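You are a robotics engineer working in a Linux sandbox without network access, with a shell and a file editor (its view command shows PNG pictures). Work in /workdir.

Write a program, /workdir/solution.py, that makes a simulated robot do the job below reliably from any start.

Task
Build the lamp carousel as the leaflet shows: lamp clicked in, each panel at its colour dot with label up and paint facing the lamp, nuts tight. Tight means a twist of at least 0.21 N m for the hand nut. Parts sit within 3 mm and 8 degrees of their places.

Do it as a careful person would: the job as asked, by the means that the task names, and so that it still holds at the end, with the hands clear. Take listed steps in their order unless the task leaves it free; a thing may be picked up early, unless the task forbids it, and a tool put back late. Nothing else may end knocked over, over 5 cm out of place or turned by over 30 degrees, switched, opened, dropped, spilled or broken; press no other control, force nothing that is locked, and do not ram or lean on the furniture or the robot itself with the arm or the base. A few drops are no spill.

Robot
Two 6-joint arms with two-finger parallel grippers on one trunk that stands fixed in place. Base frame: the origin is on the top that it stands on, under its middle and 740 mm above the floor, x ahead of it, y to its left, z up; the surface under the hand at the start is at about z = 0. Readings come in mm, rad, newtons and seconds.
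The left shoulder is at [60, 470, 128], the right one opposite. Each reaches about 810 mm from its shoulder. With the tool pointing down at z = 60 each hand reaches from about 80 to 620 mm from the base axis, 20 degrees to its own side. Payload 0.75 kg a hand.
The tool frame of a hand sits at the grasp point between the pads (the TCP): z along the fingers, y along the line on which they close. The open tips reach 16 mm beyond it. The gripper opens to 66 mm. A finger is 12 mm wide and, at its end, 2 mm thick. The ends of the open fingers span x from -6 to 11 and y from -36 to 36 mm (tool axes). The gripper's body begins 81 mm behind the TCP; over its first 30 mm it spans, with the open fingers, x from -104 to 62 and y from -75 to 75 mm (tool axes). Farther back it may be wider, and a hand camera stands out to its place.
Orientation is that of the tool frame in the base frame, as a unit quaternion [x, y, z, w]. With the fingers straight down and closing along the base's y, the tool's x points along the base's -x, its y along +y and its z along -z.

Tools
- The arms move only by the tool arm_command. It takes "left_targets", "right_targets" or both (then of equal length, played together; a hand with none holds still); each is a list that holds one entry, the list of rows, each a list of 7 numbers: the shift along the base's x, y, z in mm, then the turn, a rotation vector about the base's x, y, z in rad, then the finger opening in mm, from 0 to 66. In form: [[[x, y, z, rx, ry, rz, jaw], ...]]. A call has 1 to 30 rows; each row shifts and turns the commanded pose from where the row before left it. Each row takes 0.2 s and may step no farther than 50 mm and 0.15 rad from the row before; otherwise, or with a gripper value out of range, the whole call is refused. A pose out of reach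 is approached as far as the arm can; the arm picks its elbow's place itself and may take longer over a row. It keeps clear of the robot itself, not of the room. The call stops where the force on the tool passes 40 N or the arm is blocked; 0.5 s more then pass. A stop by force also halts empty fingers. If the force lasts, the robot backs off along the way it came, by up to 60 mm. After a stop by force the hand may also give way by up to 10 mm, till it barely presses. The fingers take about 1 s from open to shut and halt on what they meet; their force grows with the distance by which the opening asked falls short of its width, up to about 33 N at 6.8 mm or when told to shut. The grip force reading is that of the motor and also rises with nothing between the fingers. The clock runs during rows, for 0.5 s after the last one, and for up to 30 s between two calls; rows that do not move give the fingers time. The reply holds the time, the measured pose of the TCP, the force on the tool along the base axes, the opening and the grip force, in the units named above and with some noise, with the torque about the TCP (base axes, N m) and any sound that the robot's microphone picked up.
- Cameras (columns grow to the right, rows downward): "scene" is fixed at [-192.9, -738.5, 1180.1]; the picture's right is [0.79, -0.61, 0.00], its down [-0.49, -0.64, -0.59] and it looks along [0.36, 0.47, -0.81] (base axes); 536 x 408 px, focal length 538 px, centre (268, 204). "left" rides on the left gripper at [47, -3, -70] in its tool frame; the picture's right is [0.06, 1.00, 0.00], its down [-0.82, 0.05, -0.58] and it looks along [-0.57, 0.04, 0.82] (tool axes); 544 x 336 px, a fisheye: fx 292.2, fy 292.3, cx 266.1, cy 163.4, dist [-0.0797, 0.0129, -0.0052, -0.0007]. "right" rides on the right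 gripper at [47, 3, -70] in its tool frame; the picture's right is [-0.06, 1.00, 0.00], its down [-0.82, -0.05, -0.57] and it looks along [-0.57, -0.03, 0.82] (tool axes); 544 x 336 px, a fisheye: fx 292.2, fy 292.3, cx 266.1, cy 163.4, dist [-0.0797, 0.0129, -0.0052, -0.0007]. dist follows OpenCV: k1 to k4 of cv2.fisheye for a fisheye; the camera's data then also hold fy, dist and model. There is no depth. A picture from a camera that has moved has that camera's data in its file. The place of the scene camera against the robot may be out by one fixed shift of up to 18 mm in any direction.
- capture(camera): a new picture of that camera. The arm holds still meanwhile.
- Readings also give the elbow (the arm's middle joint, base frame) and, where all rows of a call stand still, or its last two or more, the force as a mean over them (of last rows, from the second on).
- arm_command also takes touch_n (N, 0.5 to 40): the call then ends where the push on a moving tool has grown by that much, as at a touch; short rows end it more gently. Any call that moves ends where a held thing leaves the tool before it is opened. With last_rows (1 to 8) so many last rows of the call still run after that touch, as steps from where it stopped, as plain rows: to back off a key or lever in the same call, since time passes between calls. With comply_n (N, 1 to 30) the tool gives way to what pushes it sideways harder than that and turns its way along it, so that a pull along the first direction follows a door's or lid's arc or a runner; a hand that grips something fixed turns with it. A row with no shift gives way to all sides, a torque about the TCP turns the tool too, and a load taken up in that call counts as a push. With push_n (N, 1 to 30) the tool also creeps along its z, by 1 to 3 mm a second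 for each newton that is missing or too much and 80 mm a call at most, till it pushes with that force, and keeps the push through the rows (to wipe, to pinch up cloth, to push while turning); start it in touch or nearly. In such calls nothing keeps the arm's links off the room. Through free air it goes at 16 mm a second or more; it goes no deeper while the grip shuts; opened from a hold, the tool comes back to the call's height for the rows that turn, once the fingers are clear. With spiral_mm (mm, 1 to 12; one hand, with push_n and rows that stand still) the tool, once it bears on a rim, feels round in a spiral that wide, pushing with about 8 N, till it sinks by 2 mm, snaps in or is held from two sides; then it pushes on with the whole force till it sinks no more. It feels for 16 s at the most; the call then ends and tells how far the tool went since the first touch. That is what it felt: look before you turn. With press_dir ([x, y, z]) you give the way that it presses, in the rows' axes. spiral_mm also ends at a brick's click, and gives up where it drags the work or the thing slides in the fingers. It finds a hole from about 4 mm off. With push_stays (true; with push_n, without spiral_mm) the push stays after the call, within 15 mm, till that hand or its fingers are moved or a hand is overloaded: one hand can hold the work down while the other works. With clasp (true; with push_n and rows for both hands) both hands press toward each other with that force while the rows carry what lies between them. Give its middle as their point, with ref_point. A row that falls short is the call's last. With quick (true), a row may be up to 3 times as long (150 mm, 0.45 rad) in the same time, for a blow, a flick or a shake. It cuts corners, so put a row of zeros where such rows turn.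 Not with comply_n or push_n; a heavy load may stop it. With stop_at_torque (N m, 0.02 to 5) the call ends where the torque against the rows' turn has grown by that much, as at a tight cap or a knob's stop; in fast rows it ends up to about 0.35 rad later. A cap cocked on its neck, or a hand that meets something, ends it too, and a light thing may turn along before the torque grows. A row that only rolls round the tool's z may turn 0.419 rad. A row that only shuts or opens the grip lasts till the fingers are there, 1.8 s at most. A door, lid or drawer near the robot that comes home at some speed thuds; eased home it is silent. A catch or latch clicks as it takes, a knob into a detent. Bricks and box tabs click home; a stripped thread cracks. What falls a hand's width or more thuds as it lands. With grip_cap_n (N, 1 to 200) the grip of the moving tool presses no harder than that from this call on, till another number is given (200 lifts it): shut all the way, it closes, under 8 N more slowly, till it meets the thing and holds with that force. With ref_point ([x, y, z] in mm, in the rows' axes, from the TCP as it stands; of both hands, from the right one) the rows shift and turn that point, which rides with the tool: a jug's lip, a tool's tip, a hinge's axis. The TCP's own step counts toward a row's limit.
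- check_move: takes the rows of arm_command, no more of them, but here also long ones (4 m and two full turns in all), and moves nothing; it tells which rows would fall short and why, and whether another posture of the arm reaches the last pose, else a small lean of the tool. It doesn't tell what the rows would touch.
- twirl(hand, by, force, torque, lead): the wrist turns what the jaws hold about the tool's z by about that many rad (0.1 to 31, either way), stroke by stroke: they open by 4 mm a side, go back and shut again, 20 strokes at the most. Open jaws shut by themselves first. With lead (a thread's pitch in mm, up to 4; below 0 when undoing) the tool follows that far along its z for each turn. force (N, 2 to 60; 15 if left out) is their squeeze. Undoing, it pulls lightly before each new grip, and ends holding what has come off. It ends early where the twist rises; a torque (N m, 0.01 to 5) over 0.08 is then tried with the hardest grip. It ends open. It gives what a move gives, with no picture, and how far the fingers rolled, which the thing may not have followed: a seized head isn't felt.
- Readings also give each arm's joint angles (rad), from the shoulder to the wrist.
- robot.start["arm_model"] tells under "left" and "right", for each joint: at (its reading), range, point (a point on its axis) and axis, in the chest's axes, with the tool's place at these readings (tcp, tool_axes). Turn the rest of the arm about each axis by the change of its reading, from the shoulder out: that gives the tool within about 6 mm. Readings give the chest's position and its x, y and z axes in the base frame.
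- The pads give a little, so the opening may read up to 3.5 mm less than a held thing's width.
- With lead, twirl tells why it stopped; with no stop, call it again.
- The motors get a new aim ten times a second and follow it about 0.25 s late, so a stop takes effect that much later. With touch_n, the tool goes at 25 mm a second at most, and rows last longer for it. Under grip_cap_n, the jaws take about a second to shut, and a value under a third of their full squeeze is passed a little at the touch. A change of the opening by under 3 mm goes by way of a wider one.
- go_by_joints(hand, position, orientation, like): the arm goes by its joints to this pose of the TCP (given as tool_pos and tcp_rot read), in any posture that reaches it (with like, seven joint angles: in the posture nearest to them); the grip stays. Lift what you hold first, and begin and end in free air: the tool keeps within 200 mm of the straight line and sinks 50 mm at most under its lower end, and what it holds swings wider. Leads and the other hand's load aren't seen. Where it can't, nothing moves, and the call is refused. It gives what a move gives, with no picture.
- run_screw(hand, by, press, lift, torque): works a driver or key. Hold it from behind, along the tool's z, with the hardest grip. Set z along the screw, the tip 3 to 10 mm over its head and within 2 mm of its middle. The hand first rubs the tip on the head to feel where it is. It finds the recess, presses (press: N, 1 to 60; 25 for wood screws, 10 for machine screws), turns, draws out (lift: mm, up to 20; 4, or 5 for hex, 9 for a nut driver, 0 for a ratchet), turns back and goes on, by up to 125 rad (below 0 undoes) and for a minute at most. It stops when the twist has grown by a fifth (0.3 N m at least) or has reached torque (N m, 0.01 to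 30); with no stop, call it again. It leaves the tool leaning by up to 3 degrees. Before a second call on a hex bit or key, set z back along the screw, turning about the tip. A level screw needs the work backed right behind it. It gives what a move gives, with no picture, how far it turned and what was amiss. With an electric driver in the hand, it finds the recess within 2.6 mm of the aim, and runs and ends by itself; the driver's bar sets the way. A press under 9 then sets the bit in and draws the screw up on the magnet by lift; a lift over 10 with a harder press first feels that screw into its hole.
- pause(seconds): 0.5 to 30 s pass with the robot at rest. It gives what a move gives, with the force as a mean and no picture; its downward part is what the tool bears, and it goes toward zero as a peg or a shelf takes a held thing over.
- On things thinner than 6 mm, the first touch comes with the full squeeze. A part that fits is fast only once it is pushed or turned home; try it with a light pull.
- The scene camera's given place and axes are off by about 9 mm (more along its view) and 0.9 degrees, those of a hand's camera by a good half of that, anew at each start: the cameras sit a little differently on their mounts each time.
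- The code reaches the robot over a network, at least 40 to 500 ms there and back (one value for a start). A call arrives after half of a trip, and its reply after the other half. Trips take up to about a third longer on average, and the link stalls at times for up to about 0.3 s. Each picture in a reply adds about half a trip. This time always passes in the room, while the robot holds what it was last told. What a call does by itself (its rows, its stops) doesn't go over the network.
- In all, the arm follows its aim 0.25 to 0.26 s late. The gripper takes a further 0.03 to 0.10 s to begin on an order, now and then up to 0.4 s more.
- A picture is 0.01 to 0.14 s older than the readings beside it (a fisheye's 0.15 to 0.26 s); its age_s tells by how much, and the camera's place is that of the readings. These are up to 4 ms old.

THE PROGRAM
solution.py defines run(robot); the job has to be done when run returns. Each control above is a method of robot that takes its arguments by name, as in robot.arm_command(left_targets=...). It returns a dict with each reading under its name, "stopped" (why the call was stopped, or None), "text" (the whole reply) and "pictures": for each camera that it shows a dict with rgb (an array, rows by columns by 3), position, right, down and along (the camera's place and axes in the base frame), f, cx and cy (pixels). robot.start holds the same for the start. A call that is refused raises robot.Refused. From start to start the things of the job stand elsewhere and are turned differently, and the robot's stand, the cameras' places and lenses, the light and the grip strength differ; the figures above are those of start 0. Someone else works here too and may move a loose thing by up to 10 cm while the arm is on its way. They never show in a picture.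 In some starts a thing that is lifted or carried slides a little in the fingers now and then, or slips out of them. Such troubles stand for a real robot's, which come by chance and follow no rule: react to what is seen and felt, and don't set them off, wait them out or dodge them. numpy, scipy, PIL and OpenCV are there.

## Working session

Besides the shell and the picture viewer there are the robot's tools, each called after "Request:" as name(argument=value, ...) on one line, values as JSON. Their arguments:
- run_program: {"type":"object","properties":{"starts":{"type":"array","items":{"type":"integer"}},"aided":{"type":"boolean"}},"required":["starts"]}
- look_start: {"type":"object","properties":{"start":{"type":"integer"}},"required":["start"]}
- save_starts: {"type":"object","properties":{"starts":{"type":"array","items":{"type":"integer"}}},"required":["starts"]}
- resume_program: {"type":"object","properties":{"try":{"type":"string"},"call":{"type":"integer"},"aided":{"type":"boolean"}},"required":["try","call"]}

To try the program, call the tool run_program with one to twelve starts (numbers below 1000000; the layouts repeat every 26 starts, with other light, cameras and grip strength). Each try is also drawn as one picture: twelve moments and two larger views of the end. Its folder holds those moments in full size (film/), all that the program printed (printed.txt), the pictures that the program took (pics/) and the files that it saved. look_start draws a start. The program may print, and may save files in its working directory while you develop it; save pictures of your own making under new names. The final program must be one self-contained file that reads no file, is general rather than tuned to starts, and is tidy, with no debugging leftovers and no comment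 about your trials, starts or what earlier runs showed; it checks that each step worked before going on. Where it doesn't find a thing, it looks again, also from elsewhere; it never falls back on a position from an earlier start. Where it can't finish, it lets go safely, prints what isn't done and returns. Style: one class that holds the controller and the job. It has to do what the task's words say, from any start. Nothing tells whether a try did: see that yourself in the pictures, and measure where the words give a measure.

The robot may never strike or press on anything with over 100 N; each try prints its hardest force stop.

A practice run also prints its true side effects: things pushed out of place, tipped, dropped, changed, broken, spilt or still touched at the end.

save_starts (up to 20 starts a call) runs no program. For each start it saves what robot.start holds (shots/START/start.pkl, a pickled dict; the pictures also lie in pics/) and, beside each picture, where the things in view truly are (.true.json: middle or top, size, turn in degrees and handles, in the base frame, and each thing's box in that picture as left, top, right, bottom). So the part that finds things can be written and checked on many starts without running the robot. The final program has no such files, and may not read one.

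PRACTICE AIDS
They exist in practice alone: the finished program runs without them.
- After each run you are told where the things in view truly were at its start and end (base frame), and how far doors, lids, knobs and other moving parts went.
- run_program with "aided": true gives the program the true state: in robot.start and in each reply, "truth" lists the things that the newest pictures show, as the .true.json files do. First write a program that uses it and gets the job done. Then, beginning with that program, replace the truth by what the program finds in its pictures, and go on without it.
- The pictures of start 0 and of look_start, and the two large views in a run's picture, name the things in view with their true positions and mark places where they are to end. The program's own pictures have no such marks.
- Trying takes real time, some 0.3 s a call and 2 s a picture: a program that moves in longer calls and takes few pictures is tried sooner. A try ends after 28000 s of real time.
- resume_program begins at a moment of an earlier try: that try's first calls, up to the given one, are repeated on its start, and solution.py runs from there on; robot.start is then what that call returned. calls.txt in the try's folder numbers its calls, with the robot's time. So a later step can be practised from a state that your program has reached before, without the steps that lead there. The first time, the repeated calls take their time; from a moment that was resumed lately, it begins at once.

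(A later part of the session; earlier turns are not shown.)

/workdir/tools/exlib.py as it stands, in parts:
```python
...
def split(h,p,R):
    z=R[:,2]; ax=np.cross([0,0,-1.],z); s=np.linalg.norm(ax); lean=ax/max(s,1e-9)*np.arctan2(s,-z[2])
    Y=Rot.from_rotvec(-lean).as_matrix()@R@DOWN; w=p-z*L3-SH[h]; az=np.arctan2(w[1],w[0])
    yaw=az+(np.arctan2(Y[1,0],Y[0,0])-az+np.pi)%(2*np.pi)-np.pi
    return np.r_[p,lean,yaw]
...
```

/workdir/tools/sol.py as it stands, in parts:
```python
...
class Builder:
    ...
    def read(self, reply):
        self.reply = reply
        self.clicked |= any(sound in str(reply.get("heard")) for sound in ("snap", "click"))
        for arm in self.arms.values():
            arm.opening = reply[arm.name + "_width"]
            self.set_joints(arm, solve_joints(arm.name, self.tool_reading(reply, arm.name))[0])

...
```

Request:
run_program(starts=[26,27,29,40,41,44], aided=true)

```text
start 26: the program ran to its end; ended at 1497 s after 549 calls; force stops 0; side effects: none; picture: runs/020_start26/film.png
truly, at the start (base frame, mm): carousel base middle [191.0, -5.0, 77.0], turned -92.0 degrees; red exposure panel middle [89.0, 270.0, 68.0], turned -57.0 degrees; yellow exposure panel middle [-9.0, 280.0, 68.0], turned -57.0 degrees; blue exposure panel middle [59.0, 176.0, 68.0], turned -57.0 degrees; orange exposure panel middle [123.0, 218.0, 68.0], turned -57.0 degrees; green exposure panel middle [28.0, 230.0, 68.0], turned -57.0 degrees; purple exposure panel middle [55.0, 321.0, 68.0], turned -57.0 degrees; narrow filter tube middle [191.0, -347.0, 57.0], turned 87.0 degrees; wide filter tube middle [350.0, -94.0, 57.0], turned -73.0 degrees; filter lid middle [183.0, -244.0, 9.0], turned 173.0 degrees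; spacer tube middle [267.0, -244.0, 67.0], turned -81.0 degrees; spacer tube middle [275.0, -296.0, 67.0], turned -81.0 degrees; spacer tube middle [283.0, -347.0, 67.0], turned -81.0 degrees; top ring middle [323.0, 326.0, 17.0], turned -100.0 degrees; xenon lamp middle [259.0, -193.0, 69.0], turned -81.0 degrees; hand nut middle [-44.0, -100.0, 8.0], turned 111.0 degrees
truly, at the end (base frame, mm): carousel base middle [181.0, -5.0, 77.0], turned -98.0 degrees; red exposure panel middle [89.0, 270.0, 68.0], turned -57.0 degrees; yellow exposure panel middle [-9.0, 280.0, 68.0], turned -57.0 degrees; blue exposure panel middle [59.0, 176.0, 68.0], turned -57.0 degrees; orange exposure panel middle [123.0, 218.0, 68.0], turned -57.0 degrees; green exposure panel middle [28.0, 230.0, 68.0], turned -57.0 degrees; purple exposure panel middle [55.0, 321.0, 68.0], turned -57.0 degrees; narrow filter tube middle [191.0, -347.0, 57.0], turned 87.0 degrees; wide filter tube middle [350.0, -94.0, 57.0], turned -73.0 degrees; filter lid middle [183.0, -244.0, 9.0], turned 173.0 degrees; spacer tube middle [169.0, -97.0, 77.0], turned -46.0 degrees; spacer tube middle [268.0, 31.0, 77.0], turned -45.0 degrees; spacer tube middle [107.0, 52.0, 77.0], turned -28.0 degrees; top ring middle [181.0, -5.0, 141.0], turned -97.0 degrees; xenon lamp middle [259.0, -193.0, 69.0], turned -81.0 degrees; hand nut middle [-44.0, -100.0, 8.0], turned 111.0 degrees
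Trying again: the nut isn't where it was.
Trying again: the nut isn't where it was.
Trying again: the nut isn't where it was.
Trying again: the nut isn't where it was.
Trying again: no grip brings the nut to its place.
Trying again: the nut isn't where it was.
Trying again: the nut isn't where it was.
Trying again: the nut isn't where it was.
Trying again: the nut isn't where it was.
FAILED RuntimeError('gave up on the nut')
left to do ['nut'] calls 549 cpu 143

start 27: the program ran to its end; ended at 1228 s after 548 calls; force stops 0; side effects: none; picture: runs/020_start27/film.png
truly, at the start (base frame, mm): carousel base middle [290.0, -11.0, 77.0], turned -91.0 degrees; red exposure panel middle [229.0, 256.0, 68.0], turned -129.0 degrees; yellow exposure panel middle [208.0, 352.0, 68.0], turned -129.0 degrees; blue exposure panel middle [131.0, 255.0, 68.0], turned -129.0 degrees; orange exposure panel middle [190.0, 207.0, 68.0], turned -129.0 degrees; green exposure panel middle [173.0, 301.0, 68.0], turned -129.0 degrees; purple exposure panel middle [268.0, 304.0, 68.0], turned -129.0 degrees; narrow filter tube middle [263.0, -201.0, 57.0], turned -64.0 degrees; wide filter tube middle [251.0, -350.0, 57.0], turned -101.0 degrees; filter lid middle [487.0, -387.0, 9.0], turned -151.0 degrees; spacer tube middle [351.0, -251.0, 67.0], turned -88.0 degrees; spacer tube middle [353.0, -303.0, 67.0], turned -88.0 degrees; spacer tube middle [355.0, -355.0, 67.0], turned -88.0 degrees; top ring middle [466.0, 264.0, 17.0], turned -90.0 degrees; xenon lamp middle [349.0, -199.0, 69.0], turned -88.0 degrees; hand nut middle [80.0, -122.0, 8.0], turned -7.0 degrees
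truly, at the end (base frame, mm): carousel base middle [282.0, 12.0, 77.0], turned -109.0 degrees; red exposure panel middle [229.0, 256.0, 68.0], turned -129.0 degrees; blue exposure panel middle [131.0, 255.0, 68.0], turned -129.0 degrees; orange exposure panel middle [190.0, 207.0, 68.0], turned -129.0 degrees; green exposure panel middle [173.0, 301.0, 68.0], turned -129.0 degrees; purple exposure panel middle [268.0, 304.0, 68.0], turned -129.0 degrees; narrow filter tube middle [263.0, -201.0, 57.0], turned -64.0 degrees; wide filter tube middle [251.0, -350.0, 57.0], turned -101.0 degrees; filter lid middle [487.0, -387.0, 9.0], turned -151.0 degrees; spacer tube middle [253.0, -75.0, 77.0], turned -71.0 degrees; spacer tube middle [373.0, 31.0, 77.0], turned -66.0 degrees; spacer tube middle [221.0, 82.0, 77.0], turned -55.0 degrees; top ring middle [282.0, 13.0, 141.0], turned -108.0 degrees; xenon lamp middle [350.0, -193.0, 69.0], turned -97.0 degrees; hand nut middle [458.0, 57.0, 14.0], turned -106.0 degrees; hand nut middle [221.0, 82.0, 155.0], turned 42.0 degrees
Trying again: the spacer isn't where it was.
Trying again: the spacer isn't where it was.
Trying again: the nut hasn't stayed in place.
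Trying again: the base isn't where it was.
left to do [] calls 548 cpu 116

start 29: the program ran to its end; ended at 846 s after 326 calls; force stops 0; side effects: none; picture: runs/020_start29/film.png
truly, at the start (base frame, mm): carousel base middle [270.0, -21.0, 77.0], turned -91.0 degrees; red exposure panel middle [227.0, 266.0, 68.0], turned -100.0 degrees; yellow exposure panel middle [162.0, 340.0, 68.0], turned -100.0 degrees; blue exposure panel middle [141.0, 218.0, 68.0], turned -100.0 degrees; orange exposure panel middle [216.0, 205.0, 68.0], turned -100.0 degrees; green exposure panel middle [156.0, 279.0, 68.0], turned -100.0 degrees; purple exposure panel middle [237.0, 327.0, 68.0], turned -100.0 degrees; narrow filter tube middle [423.0, -118.0, 57.0], turned -43.0 degrees; wide filter tube middle [306.0, -277.0, 57.0], turned 88.0 degrees; filter lid middle [225.0, -425.0, 9.0], turned -52.0 degrees; spacer tube middle [388.0, -235.0, 67.0], turned -92.0 degrees; spacer tube middle [387.0, -287.0, 67.0], turned -92.0 degrees; spacer tube middle [385.0, -339.0, 67.0], turned -92.0 degrees; top ring middle [427.0, 295.0, 17.0], turned -94.0 degrees; xenon lamp middle [390.0, -183.0, 69.0], turned -92.0 degrees; hand nut middle [103.0, -131.0, 8.0], turned 21.0 degrees
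truly, at the end (base frame, mm): carousel base middle [279.0, -95.0, 77.0], turned -22.0 degrees; red exposure panel middle [227.0, 266.0, 68.0], turned -100.0 degrees; yellow exposure panel middle [162.0, 340.0, 68.0], turned -100.0 degrees; blue exposure panel middle [141.0, 218.0, 68.0], turned -100.0 degrees; orange exposure panel middle [216.0, 205.0, 68.0], turned -100.0 degrees; green exposure panel middle [156.0, 279.0, 68.0], turned -100.0 degrees; purple exposure panel middle [237.0, 327.0, 68.0], turned -100.0 degrees; narrow filter tube middle [423.0, -118.0, 57.0], turned -43.0 degrees; wide filter tube middle [306.0, -277.0, 57.0], turned 88.0 degrees; filter lid middle [225.0, -425.0, 9.0], turned -52.0 degrees; spacer tube middle [266.0, -4.0, 77.0], turned 19.0 degrees; spacer tube middle [205.0, -152.0, 77.0], turned 27.0 degrees; spacer tube middle [366.0, -131.0, 77.0], turned 14.0 degrees; top ring middle [279.0, -95.0, 141.0], turned -22.0 degrees; xenon lamp middle [392.0, -184.0, 69.0], turned -93.0 degrees; hand nut middle [266.0, -3.0, 159.0], turned -71.0 degrees
Trying again: the base isn't where it was.
left to do [] calls 326 cpu 79

start 40: the program ran to its end; ended at 1040 s after 371 calls; force stops 0; side effects: none; picture: runs/020_start40/film.png
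truly, at the start (base frame, mm): carousel base middle [287.0, -61.0, 77.0], turned -86.0 degrees; red exposure panel middle [213.0, 221.0, 68.0], turned -60.0 degrees; yellow exposure panel middle [116.0, 237.0, 68.0], turned -60.0 degrees; blue exposure panel middle [177.0, 130.0, 68.0], turned -60.0 degrees; orange exposure panel middle [244.0, 167.0, 68.0], turned -60.0 degrees; green exposure panel middle [150.0, 186.0, 68.0], turned -60.0 degrees; purple exposure panel middle [182.0, 275.0, 68.0], turned -60.0 degrees; narrow filter tube middle [259.0, -503.0, 57.0], turned -62.0 degrees; wide filter tube middle [471.0, -444.0, 57.0], turned -123.0 degrees; filter lid middle [179.0, -298.0, 9.0], turned -10.0 degrees; spacer tube middle [387.0, -271.0, 67.0], turned -86.0 degrees; spacer tube middle [391.0, -323.0, 67.0], turned -86.0 degrees; spacer tube middle [395.0, -375.0, 67.0], turned -86.0 degrees; top ring middle [439.0, 222.0, 17.0], turned -80.0 degrees; xenon lamp middle [384.0, -219.0, 69.0], turned -86.0 degrees; hand nut middle [102.0, -166.0, 8.0], turned -23.0 degrees
truly, at the end (base frame, mm): carousel base middle [285.0, -60.0, 77.0], turned -88.0 degrees; red exposure panel middle [213.0, 221.0, 68.0], turned -60.0 degrees; yellow exposure panel middle [116.0, 237.0, 68.0], turned -60.0 degrees; blue exposure panel middle [177.0, 130.0, 68.0], turned -60.0 degrees; orange exposure panel middle [244.0, 167.0, 68.0], turned -60.0 degrees; green exposure panel middle [150.0, 186.0, 68.0], turned -60.0 degrees; purple exposure panel middle [182.0, 275.0, 68.0], turned -60.0 degrees; narrow filter tube middle [259.0, -503.0, 57.0], turned -62.0 degrees; wide filter tube middle [471.0, -444.0, 57.0], turned -123.0 degrees; filter lid middle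 [179.0, -298.0, 9.0], turned -10.0 degrees; spacer tube middle [364.0, -11.0, 77.0], turned -49.0 degrees; spacer tube middle [203.0, -16.0, 77.0], turned -38.0 degrees; spacer tube middle [288.0, -153.0, 77.0], turned -67.0 degrees; top ring middle [285.0, -61.0, 141.0], turned -88.0 degrees; xenon lamp middle [382.0, -220.0, 69.0], turned -87.0 degrees; hand nut middle [457.0, 87.0, 8.0], turned -81.0 degrees
left to do [] calls 371 cpu 73

start 41: the program ran to its end; ended at 869 s after 424 calls; force stops 0; side effects: none; picture: runs/020_start41/film.png
truly, at the start (base frame, mm): carousel base middle [346.0, -65.0, 77.0], turned 172.0 degrees; red exposure panel middle [295.0, 198.0, 68.0], turned -96.0 degrees; yellow exposure panel middle [226.0, 267.0, 68.0], turned -96.0 degrees; blue exposure panel middle [213.0, 144.0, 68.0], turned -96.0 degrees; orange exposure panel middle [289.0, 136.0, 68.0], turned -96.0 degrees; green exposure panel middle [224.0, 205.0, 68.0], turned -96.0 degrees; purple exposure panel middle [301.0, 259.0, 68.0], turned -96.0 degrees; narrow filter tube middle [221.0, -449.0, 57.0], turned -77.0 degrees; wide filter tube middle [248.0, -379.0, 57.0], turned 96.0 degrees; filter lid middle [444.0, -342.0, 9.0], turned 32.0 degrees; spacer tube middle [335.0, -332.0, 67.0], turned -76.0 degrees; spacer tube middle [347.0, -382.0, 67.0], turned -76.0 degrees; spacer tube middle [359.0, -433.0, 67.0], turned -76.0 degrees; top ring middle [496.0, 228.0, 17.0], turned -95.0 degrees; xenon lamp middle [323.0, -281.0, 69.0], turned -76.0 degrees; hand nut middle [258.0, -234.0, 8.0], turned 83.0 degrees
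truly, at the end (base frame, mm): carousel base middle [346.0, -65.0, 77.0], turned 172.0 degrees; yellow exposure panel middle [226.0, 267.0, 68.0], turned -96.0 degrees; blue exposure panel middle [213.0, 144.0, 68.0], turned -96.0 degrees; orange exposure panel middle [289.0, 136.0, 68.0], turned -96.0 degrees; purple exposure panel middle [301.0, 259.0, 68.0], turned -96.0 degrees; narrow filter tube middle [221.0, -449.0, 57.0], turned -77.0 degrees; wide filter tube middle [248.0, -379.0, 57.0], turned 96.0 degrees; filter lid middle [444.0, -342.0, 9.0], turned 32.0 degrees; spacer tube middle [382.0, -151.0, 77.0], turned -61.0 degrees; spacer tube middle [403.0, 9.0, 77.0], turned -64.0 degrees; spacer tube middle [254.0, -52.0, 77.0], turned -24.0 degrees; top ring middle [347.0, -64.0, 141.0], turned 172.0 degrees; xenon lamp middle [321.0, -282.0, 69.0], turned -78.0 degrees; hand nut middle [403.0, 9.0, 158.0], turned 144.0 degrees; hand nut middle [382.0, -151.0, 158.0], turned -109.0 degrees; hand nut middle [254.0, -52.0, 152.0], turned 113.0 degrees
left to do [] calls 424 cpu 77

start 44: the program ran to its end; ended at 1083 s after 360 calls; force stops 0; side effects: none; picture: runs/020_start44/film.png
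truly, at the start (base frame, mm): carousel base middle [281.0, -7.0, 77.0], turned -87.0 degrees; red exposure panel middle [275.0, 272.0, 68.0], turned -101.0 degrees; yellow exposure panel middle [212.0, 348.0, 68.0], turned -101.0 degrees; blue exposure panel middle [188.0, 226.0, 68.0], turned -101.0 degrees; orange exposure panel middle [263.0, 211.0, 68.0], turned -101.0 degrees; green exposure panel middle [204.0, 286.0, 68.0], turned -101.0 degrees; purple exposure panel middle [287.0, 333.0, 68.0], turned -101.0 degrees; narrow filter tube middle [259.0, -168.0, 57.0], turned -73.0 degrees; wide filter tube middle [140.0, -353.0, 57.0], turned -88.0 degrees; filter lid middle [442.0, -330.0, 9.0], turned -163.0 degrees; spacer tube middle [348.0, -234.0, 67.0], turned -84.0 degrees; spacer tube middle [353.0, -286.0, 67.0], turned -84.0 degrees; spacer tube middle [358.0, -338.0, 67.0], turned -84.0 degrees; top ring middle [477.0, 280.0, 17.0], turned -89.0 degrees; xenon lamp middle [343.0, -183.0, 69.0], turned -84.0 degrees; hand nut middle [95.0, -187.0, 8.0], turned 69.0 degrees
truly, at the end (base frame, mm): carousel base middle [271.0, 0.0, 77.0], turned -97.0 degrees; red exposure panel middle [275.0, 272.0, 68.0], turned -101.0 degrees; yellow exposure panel middle [212.0, 348.0, 68.0], turned -101.0 degrees; orange exposure panel middle [263.0, 211.0, 68.0], turned -101.0 degrees; green exposure panel middle [204.0, 286.0, 68.0], turned -101.0 degrees; purple exposure panel middle [287.0, 333.0, 68.0], turned -101.0 degrees; narrow filter tube middle [259.0, -168.0, 57.0], turned -73.0 degrees; wide filter tube middle [140.0, -353.0, 57.0], turned -88.0 degrees; filter lid middle [442.0, -330.0, 9.0], turned -163.0 degrees; spacer tube middle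 [197.0, 55.0, 77.0], turned -49.0 degrees; spacer tube middle [261.0, -92.0, 77.0], turned -60.0 degrees; spacer tube middle [357.0, 37.0, 77.0], turned -35.0 degrees; top ring middle [271.0, 0.0, 141.0], turned -96.0 degrees; xenon lamp middle [343.0, -183.0, 69.0], turned -84.0 degrees; hand nut middle [196.0, 55.0, 152.0], turned -51.0 degrees; hand nut middle [260.0, -92.0, 152.0], turned -72.0 degrees
left to do [] calls 360 cpu 73
```

```bash
cd /workdir; awk 'NR%8==1' /tmp/mem.log | tr '\n' ';'; echo; cat > tools/nut.py <<'E'
import sys,re
for run in sys.argv[1:]:
    print('-----',run); L=open(f'/workdir/runs/{run}/dev.txt').read().split('\n'); 
    for i,l in enumerate(L):
        t=re.sub(r' cpu\d+','',l)
        if re.search(r'\] (ON|ROLL|PULL|BACK|GRIP|STROKE|TWIRL|OPEN|VARIANT|STOP|MISHAP|=== nut)',l):
            t=re.sub(r"\{.*?\} ",'',t); t=re.sub(r'rod in tool','rod',t); t=re.sub(r' +',' ',t).replace(', ',' ').replace('[ ','[').replace("'",'').replace('fingers rolled','rolled')
            t=re.sub(r' cmd \[.*?\]','',t); t=re.sub(r'q \[\S+ \S+ (\S+) \S+ \S+ (\S+) ?\]',r'q3 \1 q6 \2',t); t=re.sub(r'^\[(\d+) \d+s\]',r'\1',t).replace(' []','')
            for m in L[i+1:i+6]:
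                if 'TRUE nut' in m and re.search(r'ON|ROLL|STROKE|TWIRL',t):
                    est=[float(x) for x in m.split('est')[1].strip(' []').split()]; c=eval(m.split('TRUE nut')[1].split('est')[0])
                    if c: c=min(c,key=lambda x:abs(x[0][0]-est[0])+abs(x[0][1]-est[1])); t+=f' TRUE {[int(v) for v in c[0]]} {c[1]:.0f} {c[2]}'
                    break
                if re.search(r'\] [A-Z]{2}',m) and 'EVENT' not in m: break
            print(t[:260])
E
python3 tools/nut.py 020_start44 020_start41
```

```text
23:12:15 291 0.08 1;23:16:16 901 1.79 13;23:20:17 876 0.33 13;23:24:17 902 0.43 13;23:28:18 896 0.58 13;23:32:18 917 0.41 13;23:36:19 931 0.24 13;23:40:19 838 0.43 12;23:44:20 861 0.09 11;23:48:20 774 0.21 9;23:52:21 506 0.13 5;23:56:21 465 0.05 3;00:00:22 367 0.50 1;00:04:22 273 0.03 1;
----- 020_start44
141 === nut right merit 0.106 lean 0 relay
162 === nut left merit 0.176 lean 0 final
173 VARIANT 1
185 ON rod [0.5 0.6 8.5] tcp [361.3 45.7 169.2] F [2.6 -2.2 4.4] T -0.04 w 26.6 q3 0.81 q6 1.2 ["left joints allow a turn about the tools z of: [1.745 -4.189]"]
186 ON rod [0.6 0.6 8.5] tcp [361.2 45.7 169.2] F [2.2 -2.5 3.7] T -0.02 w 26.6 q3 0.81 q6 1.2 ["right joints allow a turn about the tools z of: [4.712 -1.222]"] TRUE [95, -187, 8] 69 0
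188 ROLL rod [0.7 -0.8 8.6] tcp [361.2 46.0 169.0] F [-1.3 2.7 -3.4] T 0.05 w 26.6 q3 0.81 q6 2.89 ["left joints allow a turn about the tools z of: [0.0 -5.934]"] TRUE [95, -187, 8] 69 0
190 PULL rod [0.6 -0.8 8.7] tcp [361.3 45.9 169.1] F [-3.7 4.6 -7.5] T 0.09 w 26.6 q3 0.79 q6 2.9 ["left joints allow a turn about the tools z of: [0.0 -5.934]"]
191 BACK rod [0.6 -0.8 8.6] tcp [361.3 45.9 169.0] F [2.4 -6.3 3.1] T 0.07 w 26.6 q3 0.79 q6 2.9 ["left joints allow a turn about the tools z of: [0.0 -5.934]"]
192 TWIRL 1 rod [1.7 1.5 1. ] tcp [360.2 47.0 161.4] F [-0.7 1.2 -2.0] T 0.04 w 62.7 q3 0.83 q6 1.8 [rolled: 0.995 strokes: 2] TRUE [95, -187, 8] 69 0
194 TWIRL 3.1 rod [0.5 0.8 -0.7] tcp [361.5 46.8 159.6] F [-0.3 -0.6 0.2] T 0.04 w 41.4 q3 0.84 q6 1.73 [rolled: 3.107 strokes: 3] TRUE [95, -187, 8] 69 0
196 TWIRL 10 rod [11.9 11.5 -4.2] tcp [350.0 35.3 156.1] F [-2.6 3.0 -1.4] T -0.02 w 59.8 q3 0.86 q6 0.68 [rolled: 0.873 strokes: 3 stopped: the twist at the wrist rose to the torque asked for] TRUE [95, -187, 8] 69 0
198 OPEN rod [6.5 8.6 -4.2] tcp [350.6 33.8 156.0] F [2.1 -4.8 0.3] T 0.61 w 46.5 q3 0.86 q6 0.66 ["left joints allow a turn about the tools z of: [2.269 -3.665]"]
199 STOP the left arm stopped: stopped in row 4 (left hand): the held thing left the tool; the commanded pose is now the measured one
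201 === nut right merit 0.153 lean 4 relay
221 === nut left merit 0.284 lean 0 final
232 VARIANT 2
241 ON rod [1.5 -0.4 9.3] tcp [200.2 57.6 169.3] F [-1.3 -1.7 2.1] T 0.07 w 26.6 q3 1.39 q6 -0.22 ["left joints allow a turn about the tools z of: [3.142 -2.793]"]
242 ON rod [1.5 -0.4 9.3] tcp [200.2 57.6 169.3] F [-0.7 -2.0 2.1] T 0.11 w 26.6 q3 1.39 q6 -0.22 ["right joints allow a turn about the tools z of: [1.222 -4.712]"] TRUE [196, 55, 159] -36 0
244 ROLL rod [-0.3 -0.3 9.1] tcp [198.7 58.6 168.9] F [-1.9 0.3 5.0] T 0.08 w 26.6 q3 1.39 q6 2.28 ["left joints allow a turn about the tools z of: [0.698 -5.236]"] TRUE [196, 55, 159] -180 0
246 PULL rod [-0.2 -0.4 9.2] tcp [198.6 58.5 169.0] F [-1.7 4.2 -7.7] T 0.05 w 26.6 q3 1.39 q6 2.28 ["left joints allow a turn about the tools z of: [0.698 -5.236]"]
247 BACK rod [-0.3 -0.3 9.1] tcp [198.7 58.6 168.9] F [0.1 -3.8 3.4] T 0.06 w 26.5 q3 1.39 q6 2.28 ["left joints allow a turn about the tools z of: [0.698 -5.236]"]
251 GRIP rod [0.6 1.2 8.1] tcp [199.9 59.1 167.8] F [0.3 -2.5 -0.1] T -0.08 w 26.8 q3 1.4 q6 -2.42 ["left joints allow a turn about the tools z of: [5.411 -0.524]"]
253 STROKE rod [-0. -0. 7.5] tcp [198.7 59.0 167.2] F [-0.5 -3.5 0.1] T 0.07 w 26.8 q3 1.4 q6 2.28 ["left joints allow a turn about the tools z of: [0.698 -5.236]"] TRUE [196, 55, 158] -89 0
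260 GRIP rod [0.5 1.1 8.2] tcp [199.8 59.1 167.9] F [1.3 -4.6 -0.3] T -0.06 w 26.8 q3 1.4 q6 -2.43 ["left joints allow a turn about the tools z of: [5.411 -0.524]"]
262 STROKE rod [-0.4 0.2 7.5] tcp [199.1 59.1 167.2] F [1.7 -1.8 -0.3] T 0.06 w 26.8 q3 1.4 q6 2.27 ["left joints allow a turn about the tools z of: [0.698 -5.236]"]
268 GRIP rod [0.8 0.8 8.9] tcp [199.7 59.5 168.6] F [0.8 -3.8 2.2] T 0.03 w 27.1 q3 1.4 q6 -2.42 ["left joints allow a turn about the tools z of: [5.411 -0.524]"]
270 STROKE rod [-0.3 0.2 8.1] tcp [199.0 59.1 167.8] F [-0.2 -3.5 0.1] T 0.07 w 27.3 q3 1.4 q6 2.28 ["left joints allow a turn about the tools z of: [0.698 -5.236]"] TRUE [196, 55, 156] 92 0
277 GRIP rod [0.6 0.8 8. ] tcp [199.6 59.3 167.7] F [0.6 -0.2 -0.9] T -0.07 w 27.0 q3 1.41 q6 -2.43 ["left joints allow a turn about the tools z of: [5.411 -0.524]"]
279 STROKE rod [-0.6 -0. 7. ] tcp [199.2 58.8 166.7] F [1.7 -2.9 0.1] T 0.05 w 27.0 q3 1.41 q6 2.27 ["left joints allow a turn about the tools z of: [0.698 -5.236]"]
285 GRIP rod [-1.5 0.8 9.3] tcp [198.9 57.3 169.0] F [-2.1 2.9 1.7] T -0.03 w 27.0 q3 1.38 q6 -2.42 ["left joints allow a turn about the tools z of: [5.411 -0.524]"]
287 STROKE rod [-2.3 0.2 8.8] tcp [200.9 58.3 168.5] F [-2.6 3.3 1.3] T 0.06 w 26.5 q3 1.39 q6 2.28 ["left joints allow a turn about the tools z of: [0.698 -5.236]"] TRUE [196, 55, 154] -89 0
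294 GRIP rod [1. 0.9 9. ] tcp [199.8 59.5 168.8] F [1.4 -2.7 -0.1] T -0.07 w 27.2 q3 1.39 q6 -2.43 ["left joints allow a turn about the tools z of: [5.411 -0.524]"]
296 STROKE rod [-0.3 0.3 8.3] tcp [199.0 59.1 168.1] F [2.3 -3.4 0.1] T 0.07 w 27.2 q3 1.39 q6 2.27 ["left joints allow a turn about the tools z of: [0.698 -5.236]"]
302 GRIP rod [0.3 0.8 6.4] tcp [199.5 59.0 166.1] F [0.9 -2.5 -0.5] T 0.06 w 27.2 q3 1.41 q6 -2.42 ["left joints allow a turn about the tools z of: [5.411 -0.524]"]
304 STROKE rod [-1. 0.3 5.8] tcp [199.7 59.0 165.5] F [-0.9 -4.2 2.2] T 0.04 w 27.2 q3 1.4 q6 2.28 ["left joints allow a turn about the tools z of: [0.698 -5.236]"] TRUE [196, 56, 152] 95 0
311 GRIP rod [-0.2 0.7 6.2] tcp [199.2 58.6 165.9] F [0.3 0.7 0.4] T -0.07 w 27.2 q3 1.4 q6 -2.43 ["left joints allow a turn about the tools z of: [5.411 -0.524]"]
312 STOP the left arm stopped: stopped in row 19 (left hand): the torque grew by the amount asked; the commanded pose is now the measured one
312 STROKE rod [-0.5 -0.7 6.1] tcp [199.1 59.7 165.8] F [0.0 -0.8 1.2] T -0.14 w 27.2 q3 1.41 q6 -0. ["left joints allow a turn about the tools z of: [2.967 -2.967]" stopped in row 19 (left hand): the torque grew by the amount asked; the commanded pose is now 
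314 TWIRL 1 rod [-0.8 -0.8 5.9] tcp [199.5 59.7 165.6] F [0.0 -0.4 -0.1] T -0.04 w 63.2 q3 1.41 q6 0.48 [rolled: 0.506 strokes: 2 stopped: the twist at the wrist rose to the torque asked for] TRUE [196, 56, 152] -52 0
316 OPEN rod [-0.7 -1. 5.9] tcp [199.7 59.6 165.6] F [1.2 -0.3 0.6] T -0.02 w 40.3 q3 1.41 q6 0.48 ["left joints allow a turn about the tools z of: [2.443 -3.491]"]
319 === nut right merit 0.253 lean 0 final
330 VARIANT 0
342 ON rod [1.9 -1. 10.4] tcp [256.2 -89.1 176.1] F [-0.6 1.6 7.4] T -0.08 w 26.5 q3 1.45 q6 -0.01 ["right joints allow a turn about the tools z of: [2.967 -2.967]"]
343 ON rod [1.9 -1.1 10.4] tcp [256.2 -89.1 176.1] F [-0.7 1.7 5.5] T -0.05 w 26.5 q3 1.45 q6 -0.01 ["left joints allow a turn about the tools z of: [1.396 -4.538]"] TRUE [196, 55, 152] -52 0
345 TWIRL 1 rod [0.9 -0.7 9.7] tcp [257.0 -90.3 175.3] F [0.4 -0.1 0.9] T -0.01 w 42.1 q3 1.46 q6 0.99 [rolled: 0.995 strokes: 1] TRUE [196, 55, 152] -52 0
347 TWIRL 3.1 rod [-1.8 1.2 10. ] tcp [254.2 -90.1 175.4] F [-1.3 -3.3 -0.5] T -0.02 w 42.1 q3 1.45 q6 2.01 [rolled: 3.107 strokes: 3] TRUE [196, 55, 152] -52 0
349 TWIRL 10 rod [-0.3 1.1 5. ] tcp [255.1 -90.6 170.4] F [1.4 2.1 -0.1] T 0.01 w 42.4 q3 1.45 q6 2.55 [rolled: 10.001 strokes: 4] TRUE [196, 55, 152] -52 0
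351 TWIRL 31 rod [-1.7 1.5 -1.8] tcp [254.6 -89.3 163.8] F [0.5 2.4 0.9] T 0.01 w 66.1 q3 1.48 q6 2.53 [rolled: 11.397 strokes: 6] TRUE [196, 55, 152] -51 0
353 TWIRL 31 rod [2.9 0.2 2.3] tcp [255.9 -93.7 167.8] F [2.0 1.8 0.8] T 0.08 w 65.9 q3 1.49 q6 2.71 [rolled: 6.458 strokes: 3] TRUE [196, 55, 152] -51 0
355 TWIRL 31 rod [-0.2 -1.1 -1.4] tcp [255.2 -90.6 164.0] F [1.1 0.4 0.2] T -0.04 w 65.9 q3 1.48 q6 -0.01 [rolled: 6.65 strokes: 6 stopped: the twist at the wrist rose to the torque asked for] TRUE [196, 55, 152] -51 0
357 OPEN rod [-0.1 -1.2 -1.4] tcp [255.2 -90.5 164.0] F [0.7 2.0 -0.2] T -0.01 w 40.0 q3 1.48 q6 -0.01 ["right joints allow a turn about the tools z of: [2.967 -2.967]"]
----- 020_start41
215 === nut right merit 0.004 lean 0 relay
233 === nut left merit 0.006 lean 12 final
244 VARIANT 1
264 ON rod [1.7 0.7 9.8] tcp [404.0 8.7 170.0] F [2.0 -4.7 0.5] T 0.01 w 26.6 q3 0.57 q6 0.09 ["left joints allow a turn about the tools z of: [2.967 -3.142]"]
265 ON rod [1.7 0.8 9.8] tcp [403.9 8.7 170.0] F [3.2 -4.7 -0.6] T 0.01 w 26.6 q3 0.57 q6 0.09 ["right joints allow a turn about the tools z of: [4.014 -1.92]"] TRUE [403, 9, 159] 43 0
267 ROLL rod [3.2 -0.2 8.5] tcp [401.2 11.0 168.1] F [0.8 -2.7 3.9] T 0.11 w 26.6 q3 0.6 q6 2.58 ["left joints allow a turn about the tools z of: [0.349 -5.585]"] TRUE [403, 9, 159] -100 0
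269 PULL rod [3.1 -0.2 8.6] tcp [401.2 11.0 168.2] F [-4.3 5.5 -11.6] T -0.1 w 26.6 q3 0.6 q6 2.58 ["left joints allow a turn about the tools z of: [0.349 -5.585]"]
270 BACK rod [3.2 -0.2 8.5] tcp [401.1 11.1 168.0] F [5.1 -6.3 2.4] T -0.07 w 26.6 q3 0.63 q6 2.59 ["left joints allow a turn about the tools z of: [0.349 -5.585]"]
271 TWIRL 1 rod [3.8 0.3 7.4] tcp [400.7 11.5 166.8] F [0.0 -0.2 -0.4] T 0.04 w 41.9 q3 0.65 q6 2.52 [rolled: 0.995 strokes: 1] TRUE [403, 10, 159] -155 0
273 TWIRL 3.1 rod [3.9 0.4 10.3] tcp [400.8 12.5 169.6] F [-1.2 3.4 0.1] T 0.08 w 27.5 q3 0.64 q6 2.69 [rolled: 1.1 strokes: 3 stopped: the arm has no room for the strokes] TRUE [403, 10, 158] 144 0
275 OPEN rod [5.2 -0. 10.6] tcp [399.5 12.8 169.8] F [-3.4 4.6 -1.8] T 0.06 w 40.1 q3 0.63 q6 2.69 ["left joints allow a turn about the tools z of: [0.349 -5.76]"]
278 === nut right merit 0.27 lean 0 final
293 VARIANT 2
311 ON rod [1.4 0.4 11.8] tcp [253.9 -45.7 170.3] F [2.0 2.9 3.5] T 0.06 w 26.1 q3 1.22 q6 0.13 ["right joints allow a turn about the tools z of: [2.793 -3.142]"]
313 ON rod [1.5 0.3 11.8] tcp [253.9 -45.7 170.3] F [2.3 3.3 2.0] T 0.0 w 26.2 q3 1.23 q6 0.13 ["left joints allow a turn about the tools z of: [1.222 -4.712]"] TRUE [254, -52, 159] 131 0
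315 ROLL rod [0.8 -0.7 11.9] tcp [253.5 -47.8 170.1] F [0.2 -1.0 3.1] T 0.06 w 26.2 q3 1.23 q6 2.63 ["right joints allow a turn about the tools z of: [0.349 -5.585]"] TRUE [254, -52, 159] -11 0
317 PULL rod [1. -0.6 12. ] tcp [253.5 -47.9 170.2] F [-2.5 -2.9 -11.1] T -0.04 w 26.2 q3 1.22 q6 2.63 ["right joints allow a turn about the tools z of: [0.349 -5.585]"]
318 BACK rod [1.1 -0.5 11.9] tcp [253.4 -48.1 170.1] F [0.4 2.4 2.3] T -0.07 w 26.2 q3 1.23 q6 2.63 ["right joints allow a turn about the tools z of: [0.349 -5.585]"]
324 GRIP rod [0.7 0. 9.3] tcp [252.0 -47.2 167.4] F [1.2 1.1 -0.5] T 0.07 w 26.4 q3 1.25 q6 -2.08 ["right joints allow a turn about the tools z of: [5.061 -0.873]"]
326 STROKE rod [1. -0.4 9. ] tcp [253.2 -48.1 167.1] F [2.3 2.0 2.8] T 0.07 w 26.3 q3 1.25 q6 2.62 ["right joints allow a turn about the tools z of: [0.349 -5.585]"] TRUE [254, -52, 158] 81 0
333 GRIP rod [-0.7 -0.3 9.3] tcp [253.4 -47.4 167.5] F [0.4 -1.5 3.6] T 0.08 w 26.3 q3 1.25 q6 -2.08 ["right joints allow a turn about the tools z of: [5.061 -0.873]"]
335 STROKE rod [-0.2 -0.3 8.7] tcp [252.9 -47.0 166.8] F [0.5 -0.6 0.4] T 0.06 w 26.3 q3 1.25 q6 2.63 ["right joints allow a turn about the tools z of: [0.349 -5.585]"]
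341 GRIP rod [-1. -0.1 8.2] tcp [253.6 -47.2 166.4] F [1.6 0.1 1.2] T 0.04 w 26.3 q3 1.25 q6 -2.08 ["right joints allow a turn about the tools z of: [5.061 -0.873]"]
343 STROKE rod [-0.3 -0.2 7.5] tcp [252.8 -46.9 165.6] F [2.4 1.0 -0.4] T 0.06 w 26.3 q3 1.25 q6 2.63 ["right joints allow a turn about the tools z of: [0.349 -5.585]"] TRUE [254, -52, 156] -99 0
350 GRIP rod [-0.2 -0.3 8.1] tcp [252.9 -47.5 166.2] F [-1.4 -2.4 -0.3] T -0.01 w 26.1 q3 1.25 q6 -2.09 ["right joints allow a turn about the tools z of: [5.061 -0.873]"]
352 STROKE rod [0.4 -0.5 7.4] tcp [253.2 -47.6 165.5] F [-0.3 2.0 2.7] T 0.05 w 26.1 q3 1.26 q6 2.62 ["right joints allow a turn about the tools z of: [0.349 -5.585]"]
358 GRIP rod [-0.4 -0.2 8. ] tcp [253.1 -47.4 166.1] F [1.4 0.6 0.1] T 0.01 w 26.6 q3 1.25 q6 -2.08 ["right joints allow a turn about the tools z of: [5.061 -0.873]"]
360 STROKE rod [-0.1 -0.2 7.5] tcp [252.8 -47.1 165.6] F [1.9 -0.1 0.0] T 0.11 w 26.6 q3 1.25 q6 2.63 ["right joints allow a turn about the tools z of: [0.349 -5.585]"] TRUE [254, -52, 154] 81 0
367 GRIP rod [0.2 -0.2 8.1] tcp [252.5 -47.4 166.2] F [0.4 1.2 2.2] T -0.07 w 26.4 q3 1.25 q6 -2.09 ["right joints allow a turn about the tools z of: [5.061 -0.873]"]
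369 STROKE rod [0.7 -0.3 7.3] tcp [253.1 -47.9 165.4] F [0.1 1.5 1.1] T 0.03 w 26.4 q3 1.25 q6 2.62 ["right joints allow a turn about the tools z of: [0.349 -5.585]"]
375 GRIP rod [-0.6 -0. 7.2] tcp [253.2 -47.2 165.4] F [2.7 2.5 1.3] T 0.06 w 26.3 q3 1.26 q6 -2.08 ["right joints allow a turn about the tools z of: [5.061 -0.873]"]
377 STROKE rod [0. -0.5 6.9] tcp [253.1 -47.2 165.0] F [1.3 -2.5 -0.4] T 0.1 w 26.3 q3 1.26 q6 2.63 ["right joints allow a turn about the tools z of: [0.349 -5.585]"] TRUE [254, -52, 152] -98 0
384 GRIP rod [-1. -0.3 6.5] tcp [253.6 -47.4 164.7] F [-0.8 -1.8 1.5] T -0.02 w 26.2 q3 1.26 q6 -2.08 ["right joints allow a turn about the tools z of: [5.061 -0.873]"]
385 STOP the right arm stopped: stopped in row 19 (right hand): the torque grew by the amount asked; the commanded pose is now the measured one
385 STROKE rod [-0.5 0.4 6.5] tcp [252.6 -47.9 164.6] F [0.4 0.4 0.6] T -0.18 w 26.2 q3 1.26 q6 0.33 ["right joints allow a turn about the tools z of: [2.618 -3.316]" stopped in row 19 (right hand): the torque grew by the amount asked; the commanded pose is no
387 TWIRL 1 rod [-0.3 0.3 6.3] tcp [252.6 -47.7 164.4] F [-0.4 0.7 0.4] T -0.06 w 41.6 q3 1.26 q6 0.54 [rolled: 0.209 strokes: 2 stopped: the twist at the wrist rose to the torque asked for] TRUE [254, -52, 152] 113 0
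389 OPEN rod [-0.3 0.2 6.3] tcp [252.5 -47.6 164.4] F [-0.8 -1.1 -0.1] T -0.01 w 40.3 q3 1.26 q6 0.54 ["right joints allow a turn about the tools z of: [2.443 -3.491]"]
392 === nut right merit 0.281 lean 0 final
403 VARIANT 0
412 ON rod [0.6 -0.9 10.1] tcp [381.6 -146.6 171.0] F [2.4 2.6 5.8] T 0.06 w 25.8 q3 1.31 q6 0.02 ["right joints allow a turn about the tools z of: [2.967 -2.967]"]
413 ON rod [0.6 -0.9 10. ] tcp [381.6 -146.6 171.0] F [4.1 1.2 3.6] T 0.09 w 25.8 q3 1.32 q6 0.02 ["left joints allow a turn about the tools z of: [1.571 -4.363]"] TRUE [382, -150, 159] -24 0
415 TWIRL 1 rod [-1.5 -0.8 7.8] tcp [380.9 -146.8 168.2] F [1.4 2.2 1.3] T -0.01 w 41.4 q3 1.33 q6 1.03 [rolled: 0.995 strokes: 1] TRUE [382, -150, 159] -83 0
417 TWIRL 3.1 rod [-3.1 -0.8 8.7] tcp [382.0 -145.0 168.8] F [0.3 0.0 0.8] T 0.02 w 65.6 q3 1.31 q6 2.02 [rolled: 3.107 strokes: 3] TRUE [382, -151, 158] 100 0
419 TWIRL 10 rod [3.5 -0.4 -1.9] tcp [380.5 -151.5 157.9] F [-2.2 -1.1 1.6] T -0.14 w 27.2 q3 1.37 q6 2.98 [rolled: 3.7 strokes: 3 stopped: the grip shut on nothing] TRUE [382, -151, 158] -110 0
421 OPEN rod [2.7 -2.9 -2. ] tcp [383.0 -152.3 157.8] F [0.6 -0.6 0.5] T 0.02 w 39.8 q3 1.37 q6 2.99 ["right joints allow a turn about the tools z of: [0.0 -5.934]"]
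```

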